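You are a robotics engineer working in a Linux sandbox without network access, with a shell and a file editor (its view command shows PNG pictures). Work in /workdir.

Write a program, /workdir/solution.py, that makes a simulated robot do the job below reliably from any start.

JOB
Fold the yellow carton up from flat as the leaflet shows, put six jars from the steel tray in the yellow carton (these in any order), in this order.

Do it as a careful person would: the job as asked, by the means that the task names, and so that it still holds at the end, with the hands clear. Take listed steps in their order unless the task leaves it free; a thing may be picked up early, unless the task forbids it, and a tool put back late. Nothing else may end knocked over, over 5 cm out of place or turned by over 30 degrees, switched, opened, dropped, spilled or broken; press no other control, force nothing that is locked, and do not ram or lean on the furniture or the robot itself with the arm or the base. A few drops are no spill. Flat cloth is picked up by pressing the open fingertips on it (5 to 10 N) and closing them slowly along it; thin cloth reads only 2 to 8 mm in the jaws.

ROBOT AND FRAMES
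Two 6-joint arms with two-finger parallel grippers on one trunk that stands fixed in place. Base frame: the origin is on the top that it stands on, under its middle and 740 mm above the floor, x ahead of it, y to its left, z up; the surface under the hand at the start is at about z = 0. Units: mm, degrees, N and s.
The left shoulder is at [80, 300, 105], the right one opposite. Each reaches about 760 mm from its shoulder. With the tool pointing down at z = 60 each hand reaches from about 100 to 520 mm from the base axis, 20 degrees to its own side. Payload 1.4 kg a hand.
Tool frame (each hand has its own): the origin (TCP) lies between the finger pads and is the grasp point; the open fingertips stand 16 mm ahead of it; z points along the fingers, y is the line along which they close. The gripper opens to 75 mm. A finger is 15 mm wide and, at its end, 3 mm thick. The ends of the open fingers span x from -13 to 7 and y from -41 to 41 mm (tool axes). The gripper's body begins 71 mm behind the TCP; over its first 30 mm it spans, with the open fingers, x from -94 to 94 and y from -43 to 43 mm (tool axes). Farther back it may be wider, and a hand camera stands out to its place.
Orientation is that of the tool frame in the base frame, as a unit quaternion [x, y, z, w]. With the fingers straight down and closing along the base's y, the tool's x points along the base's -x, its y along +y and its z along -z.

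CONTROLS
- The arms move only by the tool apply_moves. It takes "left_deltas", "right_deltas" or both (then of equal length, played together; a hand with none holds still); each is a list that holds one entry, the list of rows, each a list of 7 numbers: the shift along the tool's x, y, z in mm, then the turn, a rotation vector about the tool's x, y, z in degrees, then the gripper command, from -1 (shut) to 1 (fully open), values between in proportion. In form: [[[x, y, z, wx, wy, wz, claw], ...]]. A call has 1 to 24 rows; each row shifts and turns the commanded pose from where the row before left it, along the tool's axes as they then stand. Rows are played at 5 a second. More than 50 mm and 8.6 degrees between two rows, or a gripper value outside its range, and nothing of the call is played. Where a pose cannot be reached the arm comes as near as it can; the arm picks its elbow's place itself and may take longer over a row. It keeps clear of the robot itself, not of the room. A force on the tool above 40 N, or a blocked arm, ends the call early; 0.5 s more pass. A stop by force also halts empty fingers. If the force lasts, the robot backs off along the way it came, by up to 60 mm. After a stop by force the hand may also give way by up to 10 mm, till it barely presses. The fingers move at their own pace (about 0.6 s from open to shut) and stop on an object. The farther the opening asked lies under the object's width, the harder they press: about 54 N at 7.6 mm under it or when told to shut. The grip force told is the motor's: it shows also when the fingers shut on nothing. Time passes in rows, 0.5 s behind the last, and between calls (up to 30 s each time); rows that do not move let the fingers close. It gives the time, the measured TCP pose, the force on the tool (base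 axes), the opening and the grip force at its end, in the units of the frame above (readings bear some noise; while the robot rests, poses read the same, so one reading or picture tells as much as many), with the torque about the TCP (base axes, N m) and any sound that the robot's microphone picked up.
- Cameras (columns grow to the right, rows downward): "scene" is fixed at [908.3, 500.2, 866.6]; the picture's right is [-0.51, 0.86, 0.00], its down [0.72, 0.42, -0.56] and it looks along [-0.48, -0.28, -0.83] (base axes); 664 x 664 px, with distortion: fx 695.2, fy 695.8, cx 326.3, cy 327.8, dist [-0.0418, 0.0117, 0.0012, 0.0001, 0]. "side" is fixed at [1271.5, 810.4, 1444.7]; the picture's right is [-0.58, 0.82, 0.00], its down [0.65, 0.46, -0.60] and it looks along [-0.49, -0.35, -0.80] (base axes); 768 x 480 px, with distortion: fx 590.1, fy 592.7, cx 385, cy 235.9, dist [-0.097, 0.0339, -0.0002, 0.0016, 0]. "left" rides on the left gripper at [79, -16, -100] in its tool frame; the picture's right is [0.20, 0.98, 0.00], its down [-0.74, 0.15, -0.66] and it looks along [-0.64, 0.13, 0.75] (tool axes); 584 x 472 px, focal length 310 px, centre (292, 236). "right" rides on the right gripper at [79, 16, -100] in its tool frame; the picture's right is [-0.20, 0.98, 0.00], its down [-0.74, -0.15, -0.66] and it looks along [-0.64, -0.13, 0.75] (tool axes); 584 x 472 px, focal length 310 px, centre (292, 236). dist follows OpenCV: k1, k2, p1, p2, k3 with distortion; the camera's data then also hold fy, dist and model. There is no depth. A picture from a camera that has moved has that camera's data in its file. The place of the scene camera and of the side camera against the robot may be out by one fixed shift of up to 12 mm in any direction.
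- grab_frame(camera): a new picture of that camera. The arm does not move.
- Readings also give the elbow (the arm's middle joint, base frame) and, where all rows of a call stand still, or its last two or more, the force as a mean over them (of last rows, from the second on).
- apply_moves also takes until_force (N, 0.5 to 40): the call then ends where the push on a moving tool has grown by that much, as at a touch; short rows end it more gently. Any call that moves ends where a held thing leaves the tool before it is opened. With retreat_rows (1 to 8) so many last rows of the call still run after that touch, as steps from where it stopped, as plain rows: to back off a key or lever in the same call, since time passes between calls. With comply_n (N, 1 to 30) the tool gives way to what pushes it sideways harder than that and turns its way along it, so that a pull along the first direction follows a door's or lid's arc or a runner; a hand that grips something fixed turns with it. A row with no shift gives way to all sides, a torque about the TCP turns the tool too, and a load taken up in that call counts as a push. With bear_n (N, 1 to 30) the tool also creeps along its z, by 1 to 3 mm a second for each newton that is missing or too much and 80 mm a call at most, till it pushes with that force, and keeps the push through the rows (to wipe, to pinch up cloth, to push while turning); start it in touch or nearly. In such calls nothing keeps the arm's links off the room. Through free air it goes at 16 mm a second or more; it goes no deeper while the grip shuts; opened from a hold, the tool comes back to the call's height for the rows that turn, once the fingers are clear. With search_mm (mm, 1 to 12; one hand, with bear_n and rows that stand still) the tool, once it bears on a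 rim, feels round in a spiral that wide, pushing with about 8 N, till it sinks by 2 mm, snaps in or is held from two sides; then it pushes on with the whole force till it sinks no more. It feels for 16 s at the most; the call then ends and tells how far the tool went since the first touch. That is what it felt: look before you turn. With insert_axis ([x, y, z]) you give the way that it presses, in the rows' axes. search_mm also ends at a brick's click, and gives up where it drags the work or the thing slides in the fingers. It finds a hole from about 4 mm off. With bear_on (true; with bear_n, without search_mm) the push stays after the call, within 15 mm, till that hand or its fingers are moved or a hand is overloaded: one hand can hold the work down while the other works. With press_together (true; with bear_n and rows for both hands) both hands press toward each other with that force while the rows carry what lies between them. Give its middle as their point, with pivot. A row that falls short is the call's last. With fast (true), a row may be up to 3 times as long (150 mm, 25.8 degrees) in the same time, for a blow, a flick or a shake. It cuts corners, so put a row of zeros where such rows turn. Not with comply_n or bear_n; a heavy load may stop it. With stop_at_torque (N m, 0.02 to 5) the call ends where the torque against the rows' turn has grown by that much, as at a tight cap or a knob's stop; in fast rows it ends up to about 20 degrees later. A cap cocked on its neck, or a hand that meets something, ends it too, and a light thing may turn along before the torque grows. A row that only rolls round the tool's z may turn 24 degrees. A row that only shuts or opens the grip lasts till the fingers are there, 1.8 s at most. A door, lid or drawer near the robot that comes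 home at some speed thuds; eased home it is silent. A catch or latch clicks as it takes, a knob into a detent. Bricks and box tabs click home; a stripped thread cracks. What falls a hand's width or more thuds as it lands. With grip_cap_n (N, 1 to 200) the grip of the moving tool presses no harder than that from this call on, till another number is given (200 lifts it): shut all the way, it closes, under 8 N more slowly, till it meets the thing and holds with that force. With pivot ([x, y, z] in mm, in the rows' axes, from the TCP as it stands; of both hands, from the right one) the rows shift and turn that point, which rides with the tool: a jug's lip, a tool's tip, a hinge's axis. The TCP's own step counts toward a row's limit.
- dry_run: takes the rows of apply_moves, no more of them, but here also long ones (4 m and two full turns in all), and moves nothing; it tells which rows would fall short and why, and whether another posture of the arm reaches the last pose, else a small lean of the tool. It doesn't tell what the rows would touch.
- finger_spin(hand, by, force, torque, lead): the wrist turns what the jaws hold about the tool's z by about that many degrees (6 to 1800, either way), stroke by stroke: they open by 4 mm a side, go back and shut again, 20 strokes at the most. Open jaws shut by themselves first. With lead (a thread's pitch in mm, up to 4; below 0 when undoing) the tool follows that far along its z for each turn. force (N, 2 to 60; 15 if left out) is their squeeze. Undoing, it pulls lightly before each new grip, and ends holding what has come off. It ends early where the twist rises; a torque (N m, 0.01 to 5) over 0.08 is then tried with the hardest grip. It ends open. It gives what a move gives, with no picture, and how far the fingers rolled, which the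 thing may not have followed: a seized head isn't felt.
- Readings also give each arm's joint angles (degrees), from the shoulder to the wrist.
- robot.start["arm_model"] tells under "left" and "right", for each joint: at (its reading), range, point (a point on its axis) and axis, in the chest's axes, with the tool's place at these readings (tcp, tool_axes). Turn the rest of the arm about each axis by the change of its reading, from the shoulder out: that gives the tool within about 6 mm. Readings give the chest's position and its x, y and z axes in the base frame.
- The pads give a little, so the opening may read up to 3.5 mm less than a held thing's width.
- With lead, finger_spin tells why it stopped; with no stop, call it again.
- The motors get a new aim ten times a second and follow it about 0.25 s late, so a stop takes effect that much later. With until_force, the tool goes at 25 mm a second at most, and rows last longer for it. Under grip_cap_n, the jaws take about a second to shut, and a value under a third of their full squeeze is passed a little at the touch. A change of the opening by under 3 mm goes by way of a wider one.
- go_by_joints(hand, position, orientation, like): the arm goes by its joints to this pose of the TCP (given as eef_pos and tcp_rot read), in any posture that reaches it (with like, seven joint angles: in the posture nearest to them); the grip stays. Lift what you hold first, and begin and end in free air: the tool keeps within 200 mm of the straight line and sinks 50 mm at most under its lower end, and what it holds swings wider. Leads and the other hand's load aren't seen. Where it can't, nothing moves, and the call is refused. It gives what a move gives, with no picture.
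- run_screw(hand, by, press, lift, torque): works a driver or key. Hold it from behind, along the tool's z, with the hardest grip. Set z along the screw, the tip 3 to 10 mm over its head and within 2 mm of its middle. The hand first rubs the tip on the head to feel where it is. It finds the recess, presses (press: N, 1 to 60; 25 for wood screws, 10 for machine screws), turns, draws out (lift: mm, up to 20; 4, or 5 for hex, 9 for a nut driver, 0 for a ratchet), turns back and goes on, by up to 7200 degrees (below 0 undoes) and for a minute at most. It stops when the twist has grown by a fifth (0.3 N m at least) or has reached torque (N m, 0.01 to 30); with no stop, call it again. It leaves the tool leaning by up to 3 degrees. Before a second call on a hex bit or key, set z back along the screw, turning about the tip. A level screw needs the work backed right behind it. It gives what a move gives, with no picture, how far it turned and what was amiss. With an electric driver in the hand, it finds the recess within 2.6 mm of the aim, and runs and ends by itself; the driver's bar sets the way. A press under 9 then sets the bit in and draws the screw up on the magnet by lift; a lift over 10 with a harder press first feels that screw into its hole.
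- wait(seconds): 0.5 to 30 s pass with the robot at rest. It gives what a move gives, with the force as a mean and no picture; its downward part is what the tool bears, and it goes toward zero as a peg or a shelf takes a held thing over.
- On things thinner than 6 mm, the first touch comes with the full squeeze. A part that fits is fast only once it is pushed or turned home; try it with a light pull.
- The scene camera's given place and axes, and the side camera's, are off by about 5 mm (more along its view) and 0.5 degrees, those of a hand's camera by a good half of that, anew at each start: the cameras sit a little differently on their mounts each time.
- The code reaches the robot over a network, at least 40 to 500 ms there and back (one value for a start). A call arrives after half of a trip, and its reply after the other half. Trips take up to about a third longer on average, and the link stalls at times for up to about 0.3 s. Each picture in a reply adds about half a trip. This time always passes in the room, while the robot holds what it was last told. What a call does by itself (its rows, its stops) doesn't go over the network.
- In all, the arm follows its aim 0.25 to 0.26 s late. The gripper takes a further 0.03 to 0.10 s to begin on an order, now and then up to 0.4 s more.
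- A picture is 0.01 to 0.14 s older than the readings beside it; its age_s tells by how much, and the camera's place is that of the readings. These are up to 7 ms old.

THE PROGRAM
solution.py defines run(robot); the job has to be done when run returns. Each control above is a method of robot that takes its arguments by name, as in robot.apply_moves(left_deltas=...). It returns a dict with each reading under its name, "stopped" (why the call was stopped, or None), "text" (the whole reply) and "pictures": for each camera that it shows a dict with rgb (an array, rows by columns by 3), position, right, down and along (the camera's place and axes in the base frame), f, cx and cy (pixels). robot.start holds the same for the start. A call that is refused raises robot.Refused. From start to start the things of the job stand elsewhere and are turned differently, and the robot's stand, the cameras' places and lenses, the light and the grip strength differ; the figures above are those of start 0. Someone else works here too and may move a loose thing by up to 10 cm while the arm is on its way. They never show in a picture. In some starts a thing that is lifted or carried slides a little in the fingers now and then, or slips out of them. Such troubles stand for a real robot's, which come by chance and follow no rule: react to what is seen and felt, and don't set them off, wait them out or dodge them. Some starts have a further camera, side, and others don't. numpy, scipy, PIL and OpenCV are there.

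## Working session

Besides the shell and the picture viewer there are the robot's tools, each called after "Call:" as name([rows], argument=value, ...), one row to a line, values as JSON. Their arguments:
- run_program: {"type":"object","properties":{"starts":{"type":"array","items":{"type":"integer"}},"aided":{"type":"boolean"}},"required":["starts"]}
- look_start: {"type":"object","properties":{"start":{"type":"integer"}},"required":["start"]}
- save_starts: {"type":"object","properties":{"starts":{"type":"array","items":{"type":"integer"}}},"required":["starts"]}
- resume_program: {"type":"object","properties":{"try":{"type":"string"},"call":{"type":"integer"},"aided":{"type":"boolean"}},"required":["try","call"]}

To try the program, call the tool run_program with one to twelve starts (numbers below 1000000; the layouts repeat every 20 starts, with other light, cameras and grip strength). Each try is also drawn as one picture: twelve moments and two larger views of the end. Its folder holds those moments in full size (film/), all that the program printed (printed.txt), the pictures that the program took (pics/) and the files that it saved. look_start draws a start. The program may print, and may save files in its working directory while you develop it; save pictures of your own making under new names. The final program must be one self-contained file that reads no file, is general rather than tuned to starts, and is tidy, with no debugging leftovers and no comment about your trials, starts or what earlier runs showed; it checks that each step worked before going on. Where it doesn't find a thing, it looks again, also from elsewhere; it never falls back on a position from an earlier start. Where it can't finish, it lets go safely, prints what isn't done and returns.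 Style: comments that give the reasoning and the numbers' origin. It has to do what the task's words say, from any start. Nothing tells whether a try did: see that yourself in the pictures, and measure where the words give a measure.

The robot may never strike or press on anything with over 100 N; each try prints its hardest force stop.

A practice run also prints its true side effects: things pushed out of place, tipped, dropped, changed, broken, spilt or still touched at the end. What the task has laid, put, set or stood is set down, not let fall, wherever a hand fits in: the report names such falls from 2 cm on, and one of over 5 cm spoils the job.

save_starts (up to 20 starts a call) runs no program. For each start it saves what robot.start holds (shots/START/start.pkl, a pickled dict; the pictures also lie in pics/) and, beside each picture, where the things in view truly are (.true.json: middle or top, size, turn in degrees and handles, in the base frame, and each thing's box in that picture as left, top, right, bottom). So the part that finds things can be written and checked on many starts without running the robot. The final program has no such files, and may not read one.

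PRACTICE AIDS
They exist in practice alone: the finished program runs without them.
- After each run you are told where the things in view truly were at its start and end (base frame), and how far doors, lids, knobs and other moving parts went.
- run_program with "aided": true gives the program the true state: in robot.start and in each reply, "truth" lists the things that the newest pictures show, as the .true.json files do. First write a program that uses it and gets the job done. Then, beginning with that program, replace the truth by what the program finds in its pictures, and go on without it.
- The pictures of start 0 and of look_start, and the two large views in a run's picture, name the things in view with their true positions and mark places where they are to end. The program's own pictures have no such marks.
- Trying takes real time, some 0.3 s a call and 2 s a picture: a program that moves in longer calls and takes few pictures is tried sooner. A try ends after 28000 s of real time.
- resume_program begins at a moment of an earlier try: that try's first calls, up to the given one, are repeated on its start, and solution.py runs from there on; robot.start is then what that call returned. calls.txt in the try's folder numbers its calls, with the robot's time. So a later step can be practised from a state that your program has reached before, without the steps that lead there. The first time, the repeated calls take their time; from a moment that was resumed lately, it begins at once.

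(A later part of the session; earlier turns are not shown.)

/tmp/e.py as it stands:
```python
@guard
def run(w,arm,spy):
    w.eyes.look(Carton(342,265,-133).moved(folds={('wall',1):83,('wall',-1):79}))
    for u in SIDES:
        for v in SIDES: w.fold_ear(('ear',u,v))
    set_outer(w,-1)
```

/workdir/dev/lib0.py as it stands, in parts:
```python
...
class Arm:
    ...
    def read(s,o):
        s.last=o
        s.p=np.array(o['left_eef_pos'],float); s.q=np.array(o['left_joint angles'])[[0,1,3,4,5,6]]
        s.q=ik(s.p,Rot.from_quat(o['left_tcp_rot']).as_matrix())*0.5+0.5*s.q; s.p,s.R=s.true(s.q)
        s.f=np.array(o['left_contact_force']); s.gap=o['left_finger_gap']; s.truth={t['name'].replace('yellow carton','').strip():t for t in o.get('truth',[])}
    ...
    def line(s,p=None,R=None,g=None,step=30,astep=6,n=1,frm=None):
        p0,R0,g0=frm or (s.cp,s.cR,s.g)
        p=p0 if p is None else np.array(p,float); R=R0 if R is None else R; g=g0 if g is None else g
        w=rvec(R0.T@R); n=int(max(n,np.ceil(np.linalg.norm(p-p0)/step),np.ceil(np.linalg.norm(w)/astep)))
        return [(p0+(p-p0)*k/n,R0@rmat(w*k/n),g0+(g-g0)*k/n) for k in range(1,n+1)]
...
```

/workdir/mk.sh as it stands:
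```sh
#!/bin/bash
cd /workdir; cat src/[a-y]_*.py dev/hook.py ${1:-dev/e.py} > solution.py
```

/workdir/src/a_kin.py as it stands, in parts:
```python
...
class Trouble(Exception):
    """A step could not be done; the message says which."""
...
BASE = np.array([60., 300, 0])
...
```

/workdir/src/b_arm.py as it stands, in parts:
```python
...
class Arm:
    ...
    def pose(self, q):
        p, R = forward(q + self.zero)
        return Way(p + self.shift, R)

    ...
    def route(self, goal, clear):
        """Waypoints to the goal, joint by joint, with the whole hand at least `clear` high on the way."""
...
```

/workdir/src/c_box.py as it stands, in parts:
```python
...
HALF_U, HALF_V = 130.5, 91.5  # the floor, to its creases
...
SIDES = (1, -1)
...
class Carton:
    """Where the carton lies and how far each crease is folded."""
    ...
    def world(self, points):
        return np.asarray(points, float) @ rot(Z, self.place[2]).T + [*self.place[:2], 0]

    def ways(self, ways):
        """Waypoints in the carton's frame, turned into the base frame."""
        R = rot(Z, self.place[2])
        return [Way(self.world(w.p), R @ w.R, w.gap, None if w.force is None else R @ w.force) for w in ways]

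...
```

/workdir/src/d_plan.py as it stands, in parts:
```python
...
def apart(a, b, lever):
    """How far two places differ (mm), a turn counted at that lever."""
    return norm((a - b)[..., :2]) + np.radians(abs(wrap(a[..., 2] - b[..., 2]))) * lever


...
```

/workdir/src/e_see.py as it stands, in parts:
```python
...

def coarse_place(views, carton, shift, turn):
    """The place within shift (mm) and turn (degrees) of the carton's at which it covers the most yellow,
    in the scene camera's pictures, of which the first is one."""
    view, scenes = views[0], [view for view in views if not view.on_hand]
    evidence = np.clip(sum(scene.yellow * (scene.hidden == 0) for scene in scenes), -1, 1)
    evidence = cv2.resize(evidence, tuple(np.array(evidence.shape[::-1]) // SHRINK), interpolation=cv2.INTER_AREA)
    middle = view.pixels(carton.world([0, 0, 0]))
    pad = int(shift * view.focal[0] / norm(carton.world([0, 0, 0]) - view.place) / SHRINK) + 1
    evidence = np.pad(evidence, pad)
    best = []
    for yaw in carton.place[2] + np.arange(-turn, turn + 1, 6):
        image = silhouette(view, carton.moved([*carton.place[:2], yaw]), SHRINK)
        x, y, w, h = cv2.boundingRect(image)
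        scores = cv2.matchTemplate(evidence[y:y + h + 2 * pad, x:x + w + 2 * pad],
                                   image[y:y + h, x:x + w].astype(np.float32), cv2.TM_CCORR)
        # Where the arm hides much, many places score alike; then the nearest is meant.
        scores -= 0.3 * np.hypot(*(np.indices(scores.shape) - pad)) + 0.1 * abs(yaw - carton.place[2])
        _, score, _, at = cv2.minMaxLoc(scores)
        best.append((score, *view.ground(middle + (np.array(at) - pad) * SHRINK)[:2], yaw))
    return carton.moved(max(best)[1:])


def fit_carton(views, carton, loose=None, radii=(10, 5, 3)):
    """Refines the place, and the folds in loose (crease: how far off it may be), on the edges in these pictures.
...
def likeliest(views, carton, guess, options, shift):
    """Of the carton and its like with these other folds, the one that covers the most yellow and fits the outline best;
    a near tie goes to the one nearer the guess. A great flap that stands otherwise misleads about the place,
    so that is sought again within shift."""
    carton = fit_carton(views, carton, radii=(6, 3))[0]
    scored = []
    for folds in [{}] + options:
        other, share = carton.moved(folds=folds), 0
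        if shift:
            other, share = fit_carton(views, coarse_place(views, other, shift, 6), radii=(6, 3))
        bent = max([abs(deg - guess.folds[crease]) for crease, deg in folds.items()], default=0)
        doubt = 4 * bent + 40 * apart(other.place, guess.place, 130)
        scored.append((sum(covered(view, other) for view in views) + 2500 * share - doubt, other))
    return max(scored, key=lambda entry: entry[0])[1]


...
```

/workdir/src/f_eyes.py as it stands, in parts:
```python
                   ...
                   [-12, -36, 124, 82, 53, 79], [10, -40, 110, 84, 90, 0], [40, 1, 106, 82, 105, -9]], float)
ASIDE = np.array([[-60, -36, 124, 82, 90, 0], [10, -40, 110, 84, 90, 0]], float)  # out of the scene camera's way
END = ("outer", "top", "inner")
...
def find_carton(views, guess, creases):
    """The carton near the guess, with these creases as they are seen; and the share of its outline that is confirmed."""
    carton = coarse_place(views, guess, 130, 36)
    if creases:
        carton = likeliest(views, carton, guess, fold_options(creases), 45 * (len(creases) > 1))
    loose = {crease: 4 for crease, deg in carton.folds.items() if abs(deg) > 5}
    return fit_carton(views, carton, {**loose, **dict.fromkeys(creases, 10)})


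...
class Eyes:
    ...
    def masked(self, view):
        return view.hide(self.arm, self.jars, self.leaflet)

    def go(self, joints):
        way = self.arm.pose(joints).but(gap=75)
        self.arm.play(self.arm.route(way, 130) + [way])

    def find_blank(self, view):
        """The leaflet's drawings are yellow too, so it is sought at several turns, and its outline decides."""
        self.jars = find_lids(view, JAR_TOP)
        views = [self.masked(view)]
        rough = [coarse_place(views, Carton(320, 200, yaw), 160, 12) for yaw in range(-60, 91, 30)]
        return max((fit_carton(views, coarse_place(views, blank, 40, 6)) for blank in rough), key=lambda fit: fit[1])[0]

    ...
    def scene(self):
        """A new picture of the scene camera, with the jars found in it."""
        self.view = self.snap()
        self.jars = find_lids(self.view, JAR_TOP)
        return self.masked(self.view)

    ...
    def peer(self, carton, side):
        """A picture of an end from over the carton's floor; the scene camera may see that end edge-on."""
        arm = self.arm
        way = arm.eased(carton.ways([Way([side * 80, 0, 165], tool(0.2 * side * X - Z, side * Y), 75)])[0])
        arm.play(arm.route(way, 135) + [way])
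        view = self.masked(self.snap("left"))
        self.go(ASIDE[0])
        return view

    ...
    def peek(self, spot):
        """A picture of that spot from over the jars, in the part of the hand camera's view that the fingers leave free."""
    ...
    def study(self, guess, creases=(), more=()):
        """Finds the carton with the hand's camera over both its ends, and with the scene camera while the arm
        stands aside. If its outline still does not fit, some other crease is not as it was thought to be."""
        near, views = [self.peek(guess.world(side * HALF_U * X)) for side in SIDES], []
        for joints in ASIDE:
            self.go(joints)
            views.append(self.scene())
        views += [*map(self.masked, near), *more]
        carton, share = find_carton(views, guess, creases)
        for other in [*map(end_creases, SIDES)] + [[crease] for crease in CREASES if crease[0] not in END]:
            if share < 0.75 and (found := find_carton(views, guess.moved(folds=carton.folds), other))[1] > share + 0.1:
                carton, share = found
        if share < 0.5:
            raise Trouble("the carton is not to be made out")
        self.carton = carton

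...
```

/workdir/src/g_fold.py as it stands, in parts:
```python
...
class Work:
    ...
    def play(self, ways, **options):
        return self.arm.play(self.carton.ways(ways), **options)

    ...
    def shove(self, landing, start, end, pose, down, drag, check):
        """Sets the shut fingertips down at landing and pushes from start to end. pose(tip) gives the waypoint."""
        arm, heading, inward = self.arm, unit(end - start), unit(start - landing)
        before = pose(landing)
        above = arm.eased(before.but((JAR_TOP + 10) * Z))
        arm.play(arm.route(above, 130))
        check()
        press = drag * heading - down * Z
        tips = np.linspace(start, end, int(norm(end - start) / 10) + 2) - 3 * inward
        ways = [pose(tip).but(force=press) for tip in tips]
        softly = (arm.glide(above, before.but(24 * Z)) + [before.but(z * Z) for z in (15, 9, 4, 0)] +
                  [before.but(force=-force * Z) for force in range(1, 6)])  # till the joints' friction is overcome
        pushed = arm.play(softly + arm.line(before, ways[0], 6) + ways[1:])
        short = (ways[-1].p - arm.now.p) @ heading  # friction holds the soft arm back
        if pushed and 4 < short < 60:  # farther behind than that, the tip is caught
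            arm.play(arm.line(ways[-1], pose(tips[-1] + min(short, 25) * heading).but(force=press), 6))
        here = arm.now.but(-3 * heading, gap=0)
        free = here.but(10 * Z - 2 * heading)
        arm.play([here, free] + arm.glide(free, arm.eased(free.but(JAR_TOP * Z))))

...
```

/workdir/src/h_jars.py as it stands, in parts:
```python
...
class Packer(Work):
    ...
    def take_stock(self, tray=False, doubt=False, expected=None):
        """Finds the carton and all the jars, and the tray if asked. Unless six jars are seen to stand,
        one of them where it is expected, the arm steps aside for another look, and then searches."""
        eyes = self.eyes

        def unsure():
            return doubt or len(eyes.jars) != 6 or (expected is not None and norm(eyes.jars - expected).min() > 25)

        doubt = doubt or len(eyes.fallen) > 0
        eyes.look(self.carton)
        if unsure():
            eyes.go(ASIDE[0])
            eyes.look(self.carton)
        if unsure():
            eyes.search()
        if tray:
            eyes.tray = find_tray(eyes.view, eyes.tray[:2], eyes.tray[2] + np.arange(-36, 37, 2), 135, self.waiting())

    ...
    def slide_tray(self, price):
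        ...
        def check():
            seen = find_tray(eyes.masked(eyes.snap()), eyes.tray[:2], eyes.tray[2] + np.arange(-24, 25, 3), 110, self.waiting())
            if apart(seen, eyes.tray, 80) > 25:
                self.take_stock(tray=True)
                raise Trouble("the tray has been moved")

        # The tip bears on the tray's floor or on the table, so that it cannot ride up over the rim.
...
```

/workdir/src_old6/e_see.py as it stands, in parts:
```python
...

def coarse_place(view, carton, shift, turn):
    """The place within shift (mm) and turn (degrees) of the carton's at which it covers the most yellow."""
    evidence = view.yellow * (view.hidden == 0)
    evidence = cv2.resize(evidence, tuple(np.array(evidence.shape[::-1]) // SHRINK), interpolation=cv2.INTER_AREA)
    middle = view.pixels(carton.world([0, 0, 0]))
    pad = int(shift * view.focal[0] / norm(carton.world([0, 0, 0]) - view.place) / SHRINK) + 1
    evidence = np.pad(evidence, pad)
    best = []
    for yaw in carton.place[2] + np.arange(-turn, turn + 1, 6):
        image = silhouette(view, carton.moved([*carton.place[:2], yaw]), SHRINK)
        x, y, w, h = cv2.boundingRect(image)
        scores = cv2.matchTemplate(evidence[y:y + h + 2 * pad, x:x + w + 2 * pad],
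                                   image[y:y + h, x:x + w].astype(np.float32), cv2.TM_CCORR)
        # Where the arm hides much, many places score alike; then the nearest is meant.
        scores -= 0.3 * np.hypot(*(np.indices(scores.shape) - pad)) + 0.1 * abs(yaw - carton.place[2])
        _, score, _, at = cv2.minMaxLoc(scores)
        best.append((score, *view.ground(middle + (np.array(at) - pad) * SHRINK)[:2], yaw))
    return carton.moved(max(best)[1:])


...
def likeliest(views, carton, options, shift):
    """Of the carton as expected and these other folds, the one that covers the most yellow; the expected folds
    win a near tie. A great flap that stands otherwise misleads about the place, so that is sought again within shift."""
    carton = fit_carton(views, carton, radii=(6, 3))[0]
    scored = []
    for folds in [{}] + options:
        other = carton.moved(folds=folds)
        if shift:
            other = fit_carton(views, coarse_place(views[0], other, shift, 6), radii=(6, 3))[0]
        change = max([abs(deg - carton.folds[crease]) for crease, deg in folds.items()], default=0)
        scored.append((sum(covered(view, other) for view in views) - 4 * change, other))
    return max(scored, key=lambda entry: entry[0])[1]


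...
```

```bash
cd /workdir; cp -r src src_old7; python3 - <<'E'
import re
def sub(f,a,b):
    s=open(f).read(); assert s.count(a)==1,(f,a,s.count(a)); open(f,'w').write(s.replace(a,b))
f='src/f_eyes.py'
sub(f,"ASIDE = np.array([[-60, -36, 124, 82, 90, 0], [10, -40, 110, 84, 90, 0]], float)  # out of the scene camera's way",
      "ASIDE = np.array([[-60, -36, 124, 82, 90, 0], [45, -40, 110, 84, 90, 0]], float)  # drawn in, turned left or right")
sub(f,'''    def find_blank(self, view):''','''    def step_aside(self):
        """Takes the arm out of the scene camera's way: to the left, unless that camera stands behind it on the left."""
        x, y, _ = self.view.place
        self.go(ASIDE[int(x < 300 and y > BASE[1])])

    def find_blank(self, view):''')
sub(f,'''        self.go(ASIDE[0])
''','''        self.step_aside()
''')
sub(f,'''        near, views = [self.peek(guess.world(side * HALF_U * X)) for side in SIDES], []
        for joints in ASIDE:
            self.go(joints)
            views.append(self.scene())
        views += [*map(self.masked, near), *more]
''','''        near = [self.peek(guess.world(side * HALF_U * X)) for side in SIDES]
        self.step_aside()
        views = [self.scene(), *map(self.masked, near), *more]
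''')
sub(f,'''    """The carton near the guess, with these creases as they are seen; and the share of its outline that is confirmed."""
    carton = coarse_place(views, guess, 130, 36)''','''    """The carton near the guess, with these creases as they are seen; and the share of its outline that is confirmed.
    The first picture is the scene camera's."""
    carton = coarse_place(views[0], guess, 130, 36)''')
sub(f,'''        views = [self.masked(view)]
        rough = [coarse_place(views, Carton(320, 200, yaw), 160, 12) for yaw in range(-60, 91, 30)]
        return max((fit_carton(views, coarse_place(views, blank, 40, 6)) for blank in rough), key=lambda fit: fit[1])[0]''',
'''        view = self.masked(view)
        rough = [coarse_place(view, Carton(320, 200, yaw), 160, 12) for yaw in range(-60, 91, 30)]
        return max((fit_carton([view], coarse_place(view, blank, 40, 6)) for blank in rough), key=lambda fit: fit[1])[0]''')
f='src/e_see.py'
sub(f,'''def coarse_place(views, carton, shift, turn):
    """The place within shift (mm) and turn (degrees) of the carton's at which it covers the most yellow,
    in the scene camera's pictures, of which the first is one."""
    view, scenes = views[0], [view for view in views if not view.on_hand]
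    evidence = np.clip(sum(scene.yellow * (scene.hidden == 0) for scene in scenes), -1, 1)
''','''def coarse_place(view, carton, shift, turn):
    """The place within shift (mm) and turn (degrees) of the carton's at which it covers the most yellow."""
    evidence = view.yellow * (view.hidden == 0)
''')
sub(f,"coarse_place(views, other, shift, 6)","coarse_place(views[0], other, shift, 6)")
f='src/h_jars.py'
sub(f,"            eyes.go(ASIDE[0])\n","            eyes.step_aside()\n")
sub(f,'''            if apart(seen, eyes.tray, 80) > 25:
                self.take_stock(tray=True)
                raise Trouble("the tray has been moved")
''','''            if apart(seen, track[0], 80) > 25:  # it may only seem so, because the arm hides it
                eyes.step_aside()
                self.take_stock(tray=True)
                if apart(eyes.tray, track[0], 80) > 8:
                    raise Trouble("the tray has been moved")
''')
f='src/g_fold.py'
sub(f,'''        pushed = arm.play(softly + arm.line(before, ways[0], 6) + ways[1:])''','''        pushed = arm.play(arm.route(above, 130) + softly + arm.line(before, ways[0], 6) + ways[1:])''')
sub(f,'''        """Sets the shut fingertips down at landing and pushes from start to end. pose(tip) gives the waypoint."""''',
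'''        """Sets the shut fingertips down at landing and pushes from start to end. pose(tip) gives the waypoint.
        check() takes a last look when the hand is over the spot; it may move the arm away for that."""''')
E
grep -n "def plan_shove" -B22 -A26 src/d_plan.py; grep -n "coarse_place" src/*.py; sed -n 300,524p src/e_see.py
```

```text
135-    node, path = goals[total.argmin()], []
136-    while node != source:
137-        path.insert(0, node)
138-        node = before[node]
139-    return [(grips[k - 1], places[[node % n for node in nodes]])
140-            for k, nodes in itertools.groupby(path, lambda node: node // n) if k]
141-
142-
143-SHOVE_STEP = 8
144-
145-
146-def shoved(place, spot, heading, gyration):
147-    """The places that a flat thing goes through while a finger that sticks to it pushes straight on.
148-    gyration: the mean distance of its friction from its middle."""
149-    track = [np.array(place, float)]
150-    for _ in range(26):
151-        lever = rot(Z, track[-1][2]) @ spot
152-        turn = (lever[0] * heading[1] - lever[1] * heading[0]) * SHOVE_STEP / (gyration ** 2 + lever @ lever)
153-        track.append(track[-1] + [*(heading[:2] * SHOVE_STEP + turn * lever[1::-1] * [1, -1]), np.degrees(turn)])
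154-    return np.array(track)
155-
156-
157:def plan_shove(place, spots, gyration, blocked, price, futile):
158-    """The best straight push on one of the spots (point and way to press, in the thing's frame):
159-    the places that it takes the thing through, the fingertip's points, and the way to press.
160-    blocked(places, fingertips, way to press) and price(places) rate each step of a push.
161-    It does not begin near the futile points."""
162-    options = []
163-    for spot, inward in spots:
164-        start, inward = placed([spot], place[None])[0, 0], rot(Z, place[2]) @ inward
165-        for slant in (-30, -15, 0, 15, 30) * all(norm(start - point) > 25 for point in futile):
166-            heading = rot(Z, slant) @ inward
167-            track = shoved(place, np.array(spot, float), heading, gyration)
168-            tips = start + np.arange(len(track))[:, None] * SHOVE_STEP * heading
169-            steps = np.arange(2, np.append(blocked(track, tips, inward), True).argmax())
170-            if len(steps):
171-                costs = price(track[steps]) + 0.5 * steps * SHOVE_STEP + 2 * abs(slant)
172-                k = steps[costs.argmin()]
173-                options.append((costs.min(), track[:k + 1], tips[:k + 1], inward))
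174-    if not options:
175-        raise Trouble("there is no room to push")
176-    return min(options, key=lambda option: option[0])[1:]
177-
178-
src/e_see.py:219:def coarse_place(view, carton, shift, turn):
src/e_see.py:277:            other, share = fit_carton(views, coarse_place(views[0], other, shift, 6), radii=(6, 3))
src/f_eyes.py:28:    carton = coarse_place(views[0], guess, 130, 36)
src/f_eyes.py:68:        rough = [coarse_place(view, Carton(320, 200, yaw), 160, 12) for yaw in range(-60, 91, 30)]
src/f_eyes.py:69:        return max((fit_carton([view], coarse_place(view, blank, 40, 6)) for blank in rough), key=lambda fit: fit[1])[0]
        return np.concatenate([e.residuals(*model) for e in edges] + [np.repeat(heights, 20) * 0.5])

    for radius in (60, 40, 20, 10, 5, 3, 3):
        carton = apply(x)
        edges = [Edges(view, carton, radius if view.on_hand else max(3, radius / 5)) for view in views]
        x = settle(residuals, x, prior, sigma, radius / 6)
    carton = apply(x)
    edges = [Edges(view, carton, 8 if view.on_hand else 3) for view in views]
    return carton, x[9:15], x[15:21], min(e.found / max(e.sought, 1) for e in edges)


SHUT_TIPS = np.array([[x, y, TIP] for x in (-9, 3) for y in (-3, 3)], float)


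# ---------------------------------------------------------------- finding the table's edge, the leaflet and the jars

def straight_edge(rises, xs, ys, slopes, length):
    """The stretch of that length along which the pictures change most: its two ends.
    rises: for each picture, from above, the change toward greater y."""
    rises = np.array(rises)
    rise = (np.nansum(rises, 0) / np.maximum(np.isfinite(rises).sum(0), 1)).astype(np.float32)
    step, best = ys[1] - ys[0], []
    count = int(length / (xs[1] - xs[0]))
    for slope in slopes:
        columns = np.arange(len(ys)) + slope * (xs[:, None] - xs.mean()) / step
        sheared = ndimage.map_coordinates(rise, np.broadcast_arrays(np.arange(len(xs))[:, None], columns), order=1)
        summed = np.cumsum(sheared, 0)
        scores = (summed[count:] - summed[:-count]) / count
        i, k = np.unravel_index(scores.argmax(), scores.shape)
        best.append((scores[i, k], [[x, ys[k] + slope * (x - xs.mean())] for x in xs[[i, i + count]]]))
    return np.array(max(best)[1])


def find_table_edge(views):
    """The y at which the grey top ends and the red floor shows. Only from above the top is that the edge itself."""
    xs, ys = np.arange(100, 700, 6.), np.arange(280, 520, 1.)
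    rises = [np.clip(view.from_above(view.red, xs, ys + 2.5) - view.from_above(view.red, xs, ys - 2.5), -0.3, 0.3)
             for view in views if view.on_hand]
    return straight_edge(rises, xs, ys, np.arange(-0.06, 0.061, 0.005), 580)[:, 1].mean()


def find_leaflet(views):
    """The place of the leaflet (420 x 193 mm), from its foot, where the table's grey gives way to paler card."""
    xs, ys = np.arange(0, 800, 6.), np.arange(-130, 110, 2.)
    rises = []
    for view in views:
        light = np.where((view.yellow > 0) | (view.lid > 0), np.nan, view.light)
        rises.append(np.clip(view.from_above(light, xs, ys - 4) - view.from_above(light, xs, ys + 4), -0.15, 0.15))
    a, b = straight_edge(rises, xs, ys, np.arange(-0.4, 0.41, 0.01), 420)
    yaw = angle(*(b - a)[::-1])
    return np.r_[(a + b) / 2 - 96 * (rot(Z, yaw) @ Y)[:2], yaw]


LID_HEIGHT = 14


def fit_lid(view, middle, top):
    """Refines a lid's middle on its outline: far off that is the top's rim, near by the lower rim.
    Also gives the share of the outline that the picture confirms."""
    out = rot(Z, np.arange(0, 360, 10)) @ X
    for radius in (9, 5, 3):
        far = out[:, :2] @ (middle - view.place[:2]) > -JAR_RADIUS
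        heights = np.where(far, top, top - LID_HEIGHT)[:, None] * Z
        steps = np.linspace(-radius, radius, 25)
        lines = np.r_[middle, 0] + heights[:, None] + (JAR_RADIUS + steps[:, None]) * out[:, None]
        offset = crossing(view.sample(view.lid, view.pixels(lines)), steps)
        good = np.isfinite(offset)
        middle = middle + settle(lambda x: out[good, :2] @ x - offset[good], np.zeros(2), 0, np.full(2, 20.), radius / 4)
    return middle, np.mean(abs(np.nan_to_num(offset, nan=9)) < 2.2)


def find_lids(view, top, low=(120, -150), high=(920, 380)):
    """The middles of the red lids whose tops are at that height, between the corners low and high."""
    xs, ys = (np.arange(a - 40, b + 40, 3.) for a, b in zip(low, high))
    red = np.nan_to_num(view.from_above(view.lid, xs, ys, top - LID_HEIGHT / 2)).astype(np.float32)
    far = np.hypot(*np.mgrid[-14:15, -14:15]) * 3
    disc, ring = (cv2.filter2D(red, -1, mask / mask.sum()) for mask in (far < 22, (far > 33) & (far < 42)))
    score = np.where(disc > 0.3, disc - 0.6 * ring, 0)
    lids = []
    while score.max() > 0.7:
        i, k = np.unravel_index(score.argmax(), score.shape)
        middle, share = fit_lid(view, np.array([xs[i], ys[k]]), top)
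        if share > 0.4 and all(norm(middle - other) > 40 for other in lids):
            lids.append(middle)
        score[np.hypot(xs[:, None] - xs[i], ys - ys[k]) < 30] = 0
    return np.reshape(lids, (-1, 2))


# Patches of a jar's surface, round its middle, with z toward the lid. A row gives a ring of them: its radius,
# z and width, and how far it faces up. The first four rings are the lid; the rest is what shows through the glass.
RINGS = np.array([(7, 50, 13, 90), (20, 50, 13, 90), (JAR_RADIUS, 46.5, 7, 0), (JAR_RADIUS, 39.5, 7, 0),
                  *((22, z, 13, 0) for z in range(24, -42, -13)), (12, -47, 22, -90)]).repeat(12, 0)
SPOKES = rot(Z, 30 * np.arange(len(RINGS))) @ X
PATCHES = RINGS[:, :1] * SPOKES + RINGS[:, 1:2] * Z
PATCH_AREAS = np.pi / 6 * RINGS[:, :1] * RINGS[:, 2:3] * (cos(RINGS[:, 3:]) * SPOKES + sin(RINGS[:, 3:]) * Z)
ON_LID, ON_LABEL = RINGS[:, 1] > 35, abs(RINGS[:, 1] + 5) < 25


def jar_pose(lie):
    """A jar's middle and axes, for its lie or rows of them: x, y, and the heading and the rise of its lid end."""
    x, y, heading, rise = lie.T
    return np.stack([x, y, 3 + JAR_RADIUS * cos(rise) + 50 * abs(sin(rise))], -1), rot(Z, heading) @ rot(Y, 90 - rise)


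def standing(jars):
    return np.c_[jars, np.tile((0, 90), (len(jars), 1))]


def claims(view, carton, lies):
    """What is known to cover each pixel: 1 a wall of the carton, 2 one of these jars, 3 its lid."""
    foot = carton.world(np.array([[1, 1, 0], [-1, 1, 0], [-1, -1, 0], [1, -1, 0], [1, 1, 0]]) * [HALF_U - 3, HALF_V, 0])
    foot = np.linspace(foot[:-1], foot[1:], 5, axis=1).reshape(-1, 3)  # in pieces, as some are behind the hand's camera
    jars = [middle + PATCHES * [1.2, 1.2, 1.08] @ R.T for middle, R in zip(*jar_pose(lies))]
    image = np.zeros(view.hidden.shape, np.float32)
    for kind, things in enumerate(([np.array([a, b, a + 60 * Z, b + 60 * Z]) for a, b in zip(foot, foot[1:])], jars,
                                   [np.vstack([jar[ON_LID], jar[ON_LID] + 0.1 * (jar[-1] - jar[0])]) for jar in jars]), 1):
        for points in things:
            if ((points - view.place) @ view.axes[:, 2]).min() > 30:
                cv2.fillConvexPoly(image, cv2.convexHull(np.round(view.pixels(points)).astype(np.int32)), kind)
    return image


def likeness(view, lies, claimed):
    """For each lie, the area (square mm) of the jar that the picture confirms, less what it denies: of the lid and of
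    the body. Then the area that is in view. Known things may hide the jar, and their colours do not count for it."""
    middles, R = jar_pose(lies)
    points, areas = middles[:, None] + PATCHES @ R.swapaxes(1, 2), PATCH_AREAS @ R.swapaxes(1, 2)
    pixels = view.pixels(points)
    tint, lid, claim = (view.sample(image, pixels) for image in (view.tint, view.lid, claimed))
    filled = np.minimum(np.clip((tint - 0.19) / 0.08, -1, 1), 0.3 - 0.7 * lid)
    filled = np.minimum(filled, np.maximum((0.62 - tint) / 0.06, np.where(ON_LABEL, 0.3, -0.7)))  # the label is as yellow as card
    votes = np.nan_to_num(np.where(ON_LID, lid, filled))
    seen = np.maximum(0, (areas * unit(view.place - points)).sum(-1)) * ((claim < 0.5) | ((votes > 0.3) & (claim < 1.5 + ON_LID)))
    return np.array([votes * seen @ ON_LID, votes * seen @ ~ON_LID, seen.sum(1)])


def align(view, lies):
    """Far out the arm sags more than it reads. Lowers and turns the hand's camera till it shows these jars' lids best."""
    place, axes, sigma = view.place, view.axes, np.array([8, 1.5, 1.2])

    def misfit(x):
        view.place, view.axes = place - x[0] * Z, axes @ from_rotvec([*x[1:], 0])
        return 100 * ((x / sigma) ** 2).sum() - likeness(view, lies, 0 * view.tint)[0].sum()

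    misfit(optimize.minimize(misfit, np.zeros(3), method="Nelder-Mead",
                             options=dict(initial_simplex=np.vstack([np.diag(sigma), -sigma / 2]), maxfev=90)).x)


def likeliest_lie(views, carton, others, spots, guess=None):
    """The lie of one more jar, round any of the spots, that these pictures bear out best, by a search that narrows in;
    None if they bear out none. A guess stands unless it is clearly beaten."""
    claimed = [claims(view, carton, others) for view in views]

    def shown(lies):  # the scene camera's place is known best
        return sum(likeness(view, lies, claim) * (1 if view.on_hand else 2) for view, claim in zip(views, claimed))

    def rating(lies):
        lid, body, _ = shown(lies)
        askew = np.minimum(abs(lies[:, 3]), 90 - lies[:, 3]) > 0  # that takes something to prop it up, and is rare
        alone = norm(lies[:, None, :2] - others[:, :2]).min(1, initial=99) > 40
        return (1.5 * lid + body) * (1 - 0.12 * askew) * np.interp(lid, (0, 400), (0.3, 1)) * alone

    if guess is not None:
        lid, body, area = shown(guess[None])[:, 0]
        if lid + body > 0.6 * area:
            return guess
    lies = np.c_[spots, np.zeros((len(spots), 2))]
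    lies = lies[np.argsort(-np.maximum(*(shown(lies + turn)[1] for turn in ([0, 0, 45, 0], [0, 0, 135, 0]))))[:70]]
    turns = [(0, 0, 0, 90)] + [(0, 0, heading + rise / 2, rise) for heading in range(0, 360, 30) for rise in (0, 45)]
    lies, chance = (lies[:, None] + turns).reshape(-1, 4), np.random.default_rng(0)
    for spread in (12, 9, 6, 4, 2.5, 1.5, 0):
        best = lies[np.argsort(-rating(lies))[:20]]
        lies = np.vstack([best, best.repeat(20, 0) + chance.normal(0, spread, (400, 4)) * [1, 1, 1.3, 1.6]])
        lies[:, 3] = np.where(lies[:, 3] > 75, 90, lies[:, 3].clip(-60) * (abs(lies[:, 3]) > 7))
    lid, body, area = shown(best[:1])[:, 0]
    if guess is not None and rating(guess[None])[0] > rating(best[:1])[0] * (0.5 if best[0, 3] == 90 else 0.85):
        return guess
    return best[0] if lid > 400 and lid + body > max(3000, 0.3 * area) else None


def sort_out(views, carton, jars, table):
    """The lies of all the jars that the pictures show. jars: where the first of them shows lids at a standing jar's height."""
    lies, spots = standing(jars), np.mgrid[100:820:16, -60:400:16, 0:1].reshape(3, -1).T
    spots = spots[table.clearance(spots) > 10, :2]
    for view in views[1:] * bool(len(jars)):
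        align(view, lies)
    for _ in jars:
        lie = likeliest_lie(views, carton, lies[1:], spots[norm(spots - lies[0, :2]) < 120], lies[0])
        lies = lies[1:] if lie is None else np.vstack([lies[1:], lie])
    while len(lies) < 6 and (lie := likeliest_lie(views, carton, lies, spots)) is not None:
        lies = np.vstack([lies, lie])
    return lies


TRAY, RIM = np.array([140., 95]), 14  # half its length and width; its rim's height
TRAY_CORNERS = np.array([[1, 1, 0], [-1, 1, 0], [-1, -1, 0], [1, -1, 0]]) * np.r_[TRAY, 0]
TRAY_JARS = np.array([[u, v, 0] for u in (-87, 0, 87) for v in (-43.5, 43.5)])  # how the jars are set out on it


def find_tray(view, middle, yaws, shift, jars):
    """The place, within shift (mm) of middle, at which the tray's rim lies on the most edges,
    and the most jars stand as they were set out; they may hide much of the rim."""
    cell = 2.5
    xs, ys = (np.arange(-shift - 175, shift + 176, cell) + at for at in middle)
    slopes = np.nan_to_num(np.gradient(view.from_above(view.light, xs, ys, 3))).astype(np.float32)
    to_jar = np.hypot(xs[:, None, None] - jars[:, 0], ys[:, None] - jars[:, 1]).min(2, initial=99)
    best = []
    for yaw in yaws:
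        corners, mask = (TRAY_CORNERS @ rot(Z, -yaw))[:, :2], np.zeros((141, 141), np.float32)
        mask[tuple(np.round((TRAY_JARS @ rot(Z, -yaw))[:, :2].T / cell + 70).astype(int))] = 0.15
        score = cv2.matchTemplate(np.exp(-(to_jar / 12) ** 2).astype(np.float32), mask, cv2.TM_CCORR)
        for k in (0, 1):  # each pair of sides counts only the edges that run along it
            across = unit(corners[k + 1] - corners[k + 2])
            edges = np.minimum(abs(np.tensordot(across, slopes, 1)) / 0.12, 1).astype(np.float32)
            mask = np.zeros((141, 141), np.float32)
            for a, b in (corners[k:k + 2], -corners[k:k + 2]):
                cv2.line(mask, *np.round(np.array([a, b])[:, ::-1] / cell + 70).astype(int).tolist(), 1, 2)
            score = score + cv2.matchTemplate(edges, mask, cv2.TM_CCORR) / mask.sum()
        _, top, _, (k, i) = cv2.minMaxLoc(score)
        best.append((top, xs[i + 70], ys[k + 70], yaw))
    return np.array(max(best)[1:])
```

```bash
cd /workdir; sed -n 30,138p src/a_kin.py; cat src/c_box.py; sed -n 1,135p src/d_plan.py
```

```text
def wrap(deg):
    return (deg + 180) % 360 - 180


def norm(v):
    return np.linalg.norm(v, axis=-1)


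def unit(v):
    v = np.asarray(v, float)
    return v / norm(v)[..., None]


def rot(axis, deg):
    """Rotation matrices about one axis, for one angle or an array of them."""
    x, y, z = unit(axis)
    k = np.array([[0, -z, y], [z, 0, -x], [-y, x, 0]])
    a = np.radians(np.asarray(deg, float))[..., None, None]
    return np.eye(3) + np.sin(a) * k + (1 - np.cos(a)) * (k @ k)


def rotvec(R):
    return np.degrees(Rotation.from_matrix(R).as_rotvec())


def from_rotvec(w):
    return Rotation.from_rotvec(np.radians(w)).as_matrix()


def tool(z, y):
    """The tool's axes for fingers that point along z and close along y."""
    z = unit(z)
    y = unit(y - z * np.dot(y, z))
    return np.column_stack([np.cross(y, z), y, z])


def span(a, b, step):
    """Even steps from a (left out) to b, none longer than step."""
    return np.linspace(a, b, max(1, int(np.ceil(abs(b - a) / step))) + 1)[1:]


# ---------------------------------------------------------------- kinematics
# Lengths and ranges of the left arm, as robot.start["arm_model"] gives them.
# Its third joint never moves and is left out here.

BASE = np.array([60., 300, 0])
UPPER_ARM, FOREARM, ELBOW_BEND = 264, np.hypot(245, 60), angle(60, 245)
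WRIST_TO_TCP = np.array([44, 0, 166.3])
Q_MIN = np.array([-148, -88, ELBOW_BEND + 12, -88, 2, -118.])  # elbow kept off the stretched pose
Q_MAX = np.array([173, 118, 175, 88, 178, 118.])
DOWN = np.diag([-1., 1, -1])
CAMERA = np.array([79., -16, -100])  # the hand's camera, in tool axes
TIP = 16  # the fingertips stand this far ahead of the TCP
STIFFNESS = np.array([80, 80, 80, 20, 10, 10.])  # N m/rad, from the arm's give under a known force


def radius(points):
    """The distance from the arm's upright axis."""
    return norm(points[..., :2] - BASE[:2])


def chain(q):
    """TCP place and axes, and each joint's point and axis."""
    r1 = rot(Z, -q[0])
    shoulder = BASE + r1 @ [20, 0, 105]
    elbow = shoulder + r1 @ rot(Y, q[1]) @ [0, 0, UPPER_ARM]
    fore = elbow + r1 @ rot(Y, q[1] + q[2] - 90) @ [245, 0, 60]
    r4 = r1 @ rot(Y, q[1] + q[2] + q[3] - 180)
    wrist = fore + r4 @ [0, 0, -74]
    r5 = r4 @ rot(X, q[4] - 90)
    R = r5 @ rot(Z, q[5]) @ DOWN
    points = np.array([BASE, shoulder, elbow, fore, wrist, wrist])
    axes = np.array([-Z, r1[:, 1], r1[:, 1], r1[:, 1], r4[:, 0], r5[:, 2]])
    return wrist + R @ WRIST_TO_TCP, R, points, axes


def forward(q):
    return chain(q)[:2]


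def inverse(p, R):
    """Joint angles (elbow up) for one pose or arrays of poses; NaN out of reach."""
    x, y, z = np.moveaxis(p - R @ WRIST_TO_TCP - BASE, -1, 0)
    out = np.hypot(x, y)
    # The tool's axes as seen along and across the arm's own plane.
    along = (x * R[..., 0, 2] + y * R[..., 1, 2]) / out
    across = (x[..., None] * R[..., 1, :] - y[..., None] * R[..., 0, :]) / out[..., None]
    pitch = angle(along, R[..., 2, 2]) % 360
    r, h = out - 20 - 74 * sin(pitch), z - 105 - 74 * cos(pitch)
    c = (r * r + h * h - UPPER_ARM ** 2 - FOREARM ** 2) / (2 * UPPER_ARM * FOREARM)
    bend = np.degrees(np.arccos(np.where(abs(c) <= 1, c, np.nan)))
    q2 = angle(r, h) - angle(FOREARM * sin(bend), UPPER_ARM + FOREARM * cos(bend))
    q3 = bend + ELBOW_BEND
    q5 = 90 + np.degrees(np.arcsin(np.clip(across[..., 2], -1, 1)))
    return np.stack([-angle(y, x), q2, q3, pitch - q2 - q3, q5, angle(-across[..., 0], across[..., 1])], -1)


def margin(q):
    """Degrees left to the nearest joint limit."""
    return np.nan_to_num(np.minimum(q - Q_MIN, Q_MAX - q).min(-1), nan=-99)


def give(q, force, at):
    """How far the soft joints must be led on for the arm to press with that force there."""
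    _, _, points, axes = chain(q)
    return np.degrees((np.cross((at - points) / 1000, force) * axes).sum(1) / STIFFNESS)


# ---------------------------------------------------------------- the carton
# Its frame: origin under the floor's middle, u along the long side, v across, z up.
# The blank's measures (mm) are read off pictures of it lying flat.

CARD = 3
HALF_U, HALF_V = 130.5, 91.5  # the floor, to its creases
WALL, EAR_ROOT, EAR = 52.9, 127.3, 87.3  # a long wall's height and half length; an ear's length
OUTER, TOP, INNER = 53.5, 7, 50.6  # an end: outer wall, the strip on top, inner wall without its tabs
SIDES = (1, -1)
# Each panel's outline: along its crease, and away from it.
OUTLINES = {
    "wall": [(-EAR_ROOT, 0), (EAR_ROOT, 0), (EAR_ROOT, WALL), (-EAR_ROOT, WALL)],
    "ear": [(2.9, 0), (50.5, 0), (46.5, 63), (35.5, EAR), (2.9, EAR)],
    "outer": [(-92.7, 0), (92.7, 0), (92.7, OUTER), (-92.7, OUTER)],
    "top": [(-90, 0), (90, 0), (90, TOP), (-90, TOP)],
    "inner": [(-89, 0), (89, 0), (86.5, INNER), (-86.5, INNER)],
}
TAB = [(32, INNER), (65, INNER), (65, INNER + 3), (32, INNER + 3)]
CREASES = ([("wall", v) for v in SIDES] + [("ear", u, v) for u in SIDES for v in SIDES] +
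           [(name, u) for u in SIDES for name in ("outer", "top", "inner")])


class Hinge:
    """A crease in the carton's frame: a point on it, its direction, and the way the unfolded flap
    points (out) and folds to (up)."""

    def __init__(self, point, along, out, up):
        self.point, self.along, self.out, self.up = np.array(point, float), along, out, up

    def flap(self, deg):
        """The flap's direction and its inner face's normal when folded by deg."""
        return self.out * cos(deg) + self.up * sin(deg), self.up * cos(deg) - self.out * sin(deg)

    def next(self, deg, length):
        """The parallel crease at the far side of the flap."""
        out, up = self.flap(deg)
        return Hinge(self.point + length * out, self.along, out, up)

    def grip(self, deg, radius, place, sign, pitch, gap=0):
        """Fingers astride the flap, their tips `radius` from the crease and `place` along it.
        They may lean along the crease by pitch; sign tells which finger is inside."""
        out, up = self.flap(deg)
        R = tool(self.along * sin(pitch) - out * cos(pitch), sign * up)
        return at_tip(self.point + place * self.along + radius * out, R, gap)


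class Carton:
    """Where the carton lies and how far each crease is folded."""

    def __init__(self, x, y, yaw, folds=None):
        self.place = np.array([x, y, yaw], float)
        self.folds = dict(folds or dict.fromkeys(CREASES, 0.))

    def moved(self, place=None, folds=()):
        return Carton(*(self.place if place is None else place), {**self.folds, **dict(folds)})

    def world(self, points):
        return np.asarray(points, float) @ rot(Z, self.place[2]).T + [*self.place[:2], 0]

    def ways(self, ways):
        """Waypoints in the carton's frame, turned into the base frame."""
        R = rot(Z, self.place[2])
        return [Way(self.world(w.p), R @ w.R, w.gap, None if w.force is None else R @ w.force) for w in ways]

    def hinge(self, crease):
        name, side = crease[:2]
        if name == "wall":
            return Hinge([0, side * HALF_V, CARD / 2], X, side * Y, Z)
        if name == "ear":
            wall = ("wall", crease[2])
            hinge = self.hinge(wall)
            out, up = hinge.flap(self.folds[wall])
            return Hinge(hinge.point + side * EAR_ROOT * X, out, side * X, up)
        if name == "outer":
            return Hinge([side * HALF_U, 0, CARD / 2], Y, side * X, Z)
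        below, length = (("outer", side), OUTER) if name == "top" else (("top", side), TOP)
        return self.hinge(below).next(self.folds[below], length)

    def panels(self):
        """Each panel's corners, in the middle of the card, and its inner face's normal."""
        floor = [[u * HALF_U, v * HALF_V, CARD / 2] for u, v in ((1, 1), (-1, 1), (-1, -1), (1, -1))]
        panels = {("floor",): (np.array(floor), Z)}
        for crease in CREASES:
            hinge = self.hinge(crease)
            out, up = hinge.flap(self.folds[crease])
            panels[crease] = hinge.point + np.array(OUTLINES[crease[0]]) @ [hinge.along, out], up
            for v in SIDES * (crease[0] == "inner"):
                panels["tab", crease[1], v] = hinge.point + np.array(TAB) @ [v * hinge.along, out], up
        return panels

    def rim(self):
        """Points along the edges of the flaps, which hem in the floor, at most 45 mm apart."""
        points = np.vstack([np.linspace(a, b, int(norm(b - a) / 45) + 2)[1:]
                            for name, (corners, _) in self.panels().items() if name[0] not in ("floor", "top", "tab")
                            for a, b in zip(corners, np.roll(corners, 1, 0))])
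        return points[np.sort(np.unique(np.round(points / [14, 14, 30]), axis=0, return_index=True)[1])]

    def walls(self):
        """The finished carton's four walls."""
        return ([Block([*self.world([0, v * HALF_V, 0])[:2], self.place[2]], (HALF_U, 0), 3, 57) for v in SIDES] +
                [Block([*self.world([u * (HALF_U - 3), 0, 0])[:2], self.place[2]], (0, HALF_V), 6, 57) for u in SIDES])


# ---------------------------------------------------------------- room on the table

class Block:
    """An upright thing to keep clear of: a rectangle at a place (x, y, yaw), grown all round by a rounding.
    With lean it slopes back, toward its own -y."""

    def __init__(self, place, half=(0, 0), rounding=0, height=999, lean=0):
        self.place, self.half, self.rounding, self.height, self.lean = place, half, rounding, height, lean

    def distance(self, points):
        x, y, z = points[..., 0] - self.place[0], points[..., 1] - self.place[1], points[..., 2]
        c, s = cos(self.place[2]), sin(self.place[2])
        u, v = abs(c * x + s * y) - self.half[0], abs(c * y - s * x + self.lean * z) - self.half[1]
        flat = np.hypot(np.maximum(u, 0), np.maximum(v, 0)) + np.minimum(np.maximum(u, v), 0) - self.rounding
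        return np.where(z > self.height, np.hypot(np.maximum(flat, 0), z - self.height), flat)


POLE = Block((0, 0, 0), rounding=65)  # the trunk's foot
TURRET = Block(BASE, rounding=52, height=150)  # the arm's own foot and shoulder; only flat card passes under them
# The robot keeps its hand off the beam that carries the arms. How far, by dry runs: fingers, camera, gripper's body.
BEAM = Block((BASE[0], 0, 0), (0, 400), height=105)
KEEP_OFF = (((0, 0, 0), 80), (CAMERA, 85), ((-44, 0, -90), 112))
# Balls that fill the hand (tool x, y, z and radius): rails, motor, wrist, the camera and its bracket.
BALLS = np.array([(-75, -20, -62, 25), (-75, 20, -62, 25), (-25, -18, -78, 27), (-25, 18, -78, 27), (-44, 0, -115, 42),
                  (-44, 0, -166, 48), (80, -16, -107, 19), (40, -10, -112, 16)], float)
FLANKS = np.array([(-4, 0, 0, 8), (-15, 0, -15, 16), (-36, 0, -40, 20)], float)  # the shut fingers, which widen to one side
PLACES = np.stack(np.meshgrid(np.arange(190, 481, 10.), np.arange(130, 331, 10.), np.arange(-180, 180, 7.5),
                              indexing="ij"), -1)


class Table:
    """The y of the table's left edge, and the things that stand on it."""

    def __init__(self, edge, blocks):
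        self.edge, self.blocks = edge, blocks

    def plus(self, blocks):
        return Table(self.edge, self.blocks + blocks)

    def clearance(self, points):
        return np.min([block.distance(points) for block in self.blocks], 0)

    def hand_room(self, p, R, balls=BALLS, top=0):
        """How near (mm) the hand comes to anything, or to the table's top, for one pose or arrays of poses."""
        points = p[..., None, :] + balls[:, :3] @ np.swapaxes(R, -1, -2)
        return (np.minimum(self.clearance(points), points[..., 2] - top) - balls[:, 3]).min(-1)

    def room(self, rim, places):
        """How near (mm) the card's rim comes to anything, for the carton at each of these places."""
        room = np.empty(len(places))
        for i in range(0, len(places), 3000):
            points = placed(rim, places[i:i + 3000])
            turret = TURRET.distance(points)
            turret = np.where(rim[:, 2] > 6, turret, np.maximum(turret, 8))  # flat card may pass, but rather not
            room[i:i + 3000] = np.minimum(self.clearance(points), turret).min(1)
        return np.minimum(room, self.edge - 40 - places[:, 1])  # its weight must stay well over the table


def placed(points, places):
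    """Points of a thing's own frame in the base frame, for each of several places."""
    return np.asarray(points, float) @ rot(Z, -places[:, 2]) + (places * [1, 1, 0])[:, None]


def apart(a, b, lever):
    """How far two places differ (mm), a turn counted at that lever."""
    return norm((a - b)[..., :2]) + np.radians(abs(wrap(a[..., 2] - b[..., 2]))) * lever


def ease(arm, p, R):
    """The joints for these poses, and their margin; less where the hand crowds the robot's own body."""
    q = arm.joints(p, R)
    crowded = np.minimum(norm(p[..., :2] - BASE[:2]) - 140, norm((p - R @ WRIST_TO_TCP - BASE)[..., :2]) - 90)
    for part, clear in KEEP_OFF:
        crowded = np.minimum(crowded, BEAM.distance(p + R @ part) - clear)
    return q, np.minimum(margin(q), crowded / 5)


def reach(arm, table, ways, places):
    """The least margin (degrees, or 3 mm of room for each) over waypoints of the carton's frame, for several places."""
    room, alive, roll = np.full(len(places), 99.), np.arange(len(places)), np.nan
    turns = rot(Z, places[:, 2])
    for way in ways:
        p, R = turns[alive] @ way.p + places[alive] * [1, 1, 0], turns[alive] @ way.R
        q, spare = ease(arm, p, R)
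        spare[abs(q[:, 5] - roll) > 120] = -99  # the roll cannot wrap round
        ok = spare > 0
        if way.p[2] > 25:  # lower than that, the hand works beyond the table's edge
            spare[ok] = np.minimum(spare[ok], table.hand_room(p[ok], R[ok], BALLS[[0, 1, 5, 6]]) / 3 + 1)
        room[alive] = np.minimum(room[alive], spare)
        alive, roll = alive[ok], q[ok, 5]
    return room


def best_style(arm, table, job, styles, places):
    """job(*style) gives waypoints; the style that suits each place best, and the margin it leaves.
    A style's last entry is its pitch, of which less is better."""
    rooms = np.array([reach(arm, table, job(*style), places) for style in styles])
    best = (np.minimum(rooms, 8) - 0.06 * np.abs(np.array(styles)[:, -1:])).argmax(0)
    return best, rooms[best, np.arange(len(places))]


def plan_carry(arm, table, carton, grips, goal_cost):
    """The cheapest way to slide the carton to a good place, as legs of (grip, places); none if there is no way.
    goal_cost(places) is infinite where the next step cannot be done."""
    places = PLACES.reshape(-1, 3)
    room = table.room(carton.rim(), places)
    near = apart(places, carton.place, 85)
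    keep = np.flatnonzero((room > -12) | ((near < near.min() + 50) & (room > -30)))
    places, room, near, n = places[keep], room[keep], near[keep], len(keep)
    index = np.full(PLACES.shape[:3], -1, np.int32)
    index.flat[keep] = np.arange(n)
    toll = 1 + np.maximum(0, 30 - room) ** 2 / 100 + 50 * (room < 0)  # it brushes past a thing only as a last resort
    padded = np.pad(np.pad(index, ((1, 1), (1, 1), (0, 0)), constant_values=-1), ((0, 0), (0, 0), (1, 1)), "wrap")
    cells = np.array(np.unravel_index(keep, index.shape)) + 1
    source, links = n * (len(grips) + 1), []
    for k, grip in enumerate(grips, 1):  # layer 0: let go; layer k: held by grip k
        spare = reach(arm, table, [grip, grip.but(back=25)], np.vstack([places, carton.place]))
        ok = spare[:-1] > 3
        here = np.flatnonzero(ok).astype(np.int32)
        for step in itertools.product((-1, 0, 1), repeat=3):
            there = padded[tuple(cells[:, here] + np.array(step)[:, None])]
            good = (there >= 0) & ok[there] & any(step)
            length = norm(np.array(step) * [10, 10, 15])
            links.append((k * n + here[good], k * n + there[good], length * toll[there[good]]))
        links += [(here, k * n + here, np.full(len(here), 400.)), (k * n + here, here, np.ones(len(here)))]
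        first = here[(near[here] < near.min() + 15) & (spare[-1] > 0.5)]
        links.append((np.full_like(first, source), k * n + first, 3 * near[first] + 1))
    a, b, cost = map(np.concatenate, zip(*links))
    graph = sparse.csr_matrix((cost, (a, b)), shape=(source + 1, source + 1))
    total, before = csgraph.dijkstra(graph, indices=source, return_predecessors=True)
    goals = np.flatnonzero(np.isfinite(total[:n]) & (room > 0))
    total = total[goals] + goal_cost(places[goals]) + 30 * toll[goals]
    if not np.isfinite(total).any():
        return []
    node, path = goals[total.argmin()], []
```

```bash
cd /workdir; ./mk.sh; timeout 550 python3 dev/mock.py 3 2>&1 | tail -5; awk 'length>130{print FILENAME": "FNR": "length}' src/*.py
```

```text
3 429s cpu37 wPwCeeCeelClCkCkCT 10/20 10/25 10/30 10/35 9/40 10/45R ok
src/h_jars.py: 233: 136
```

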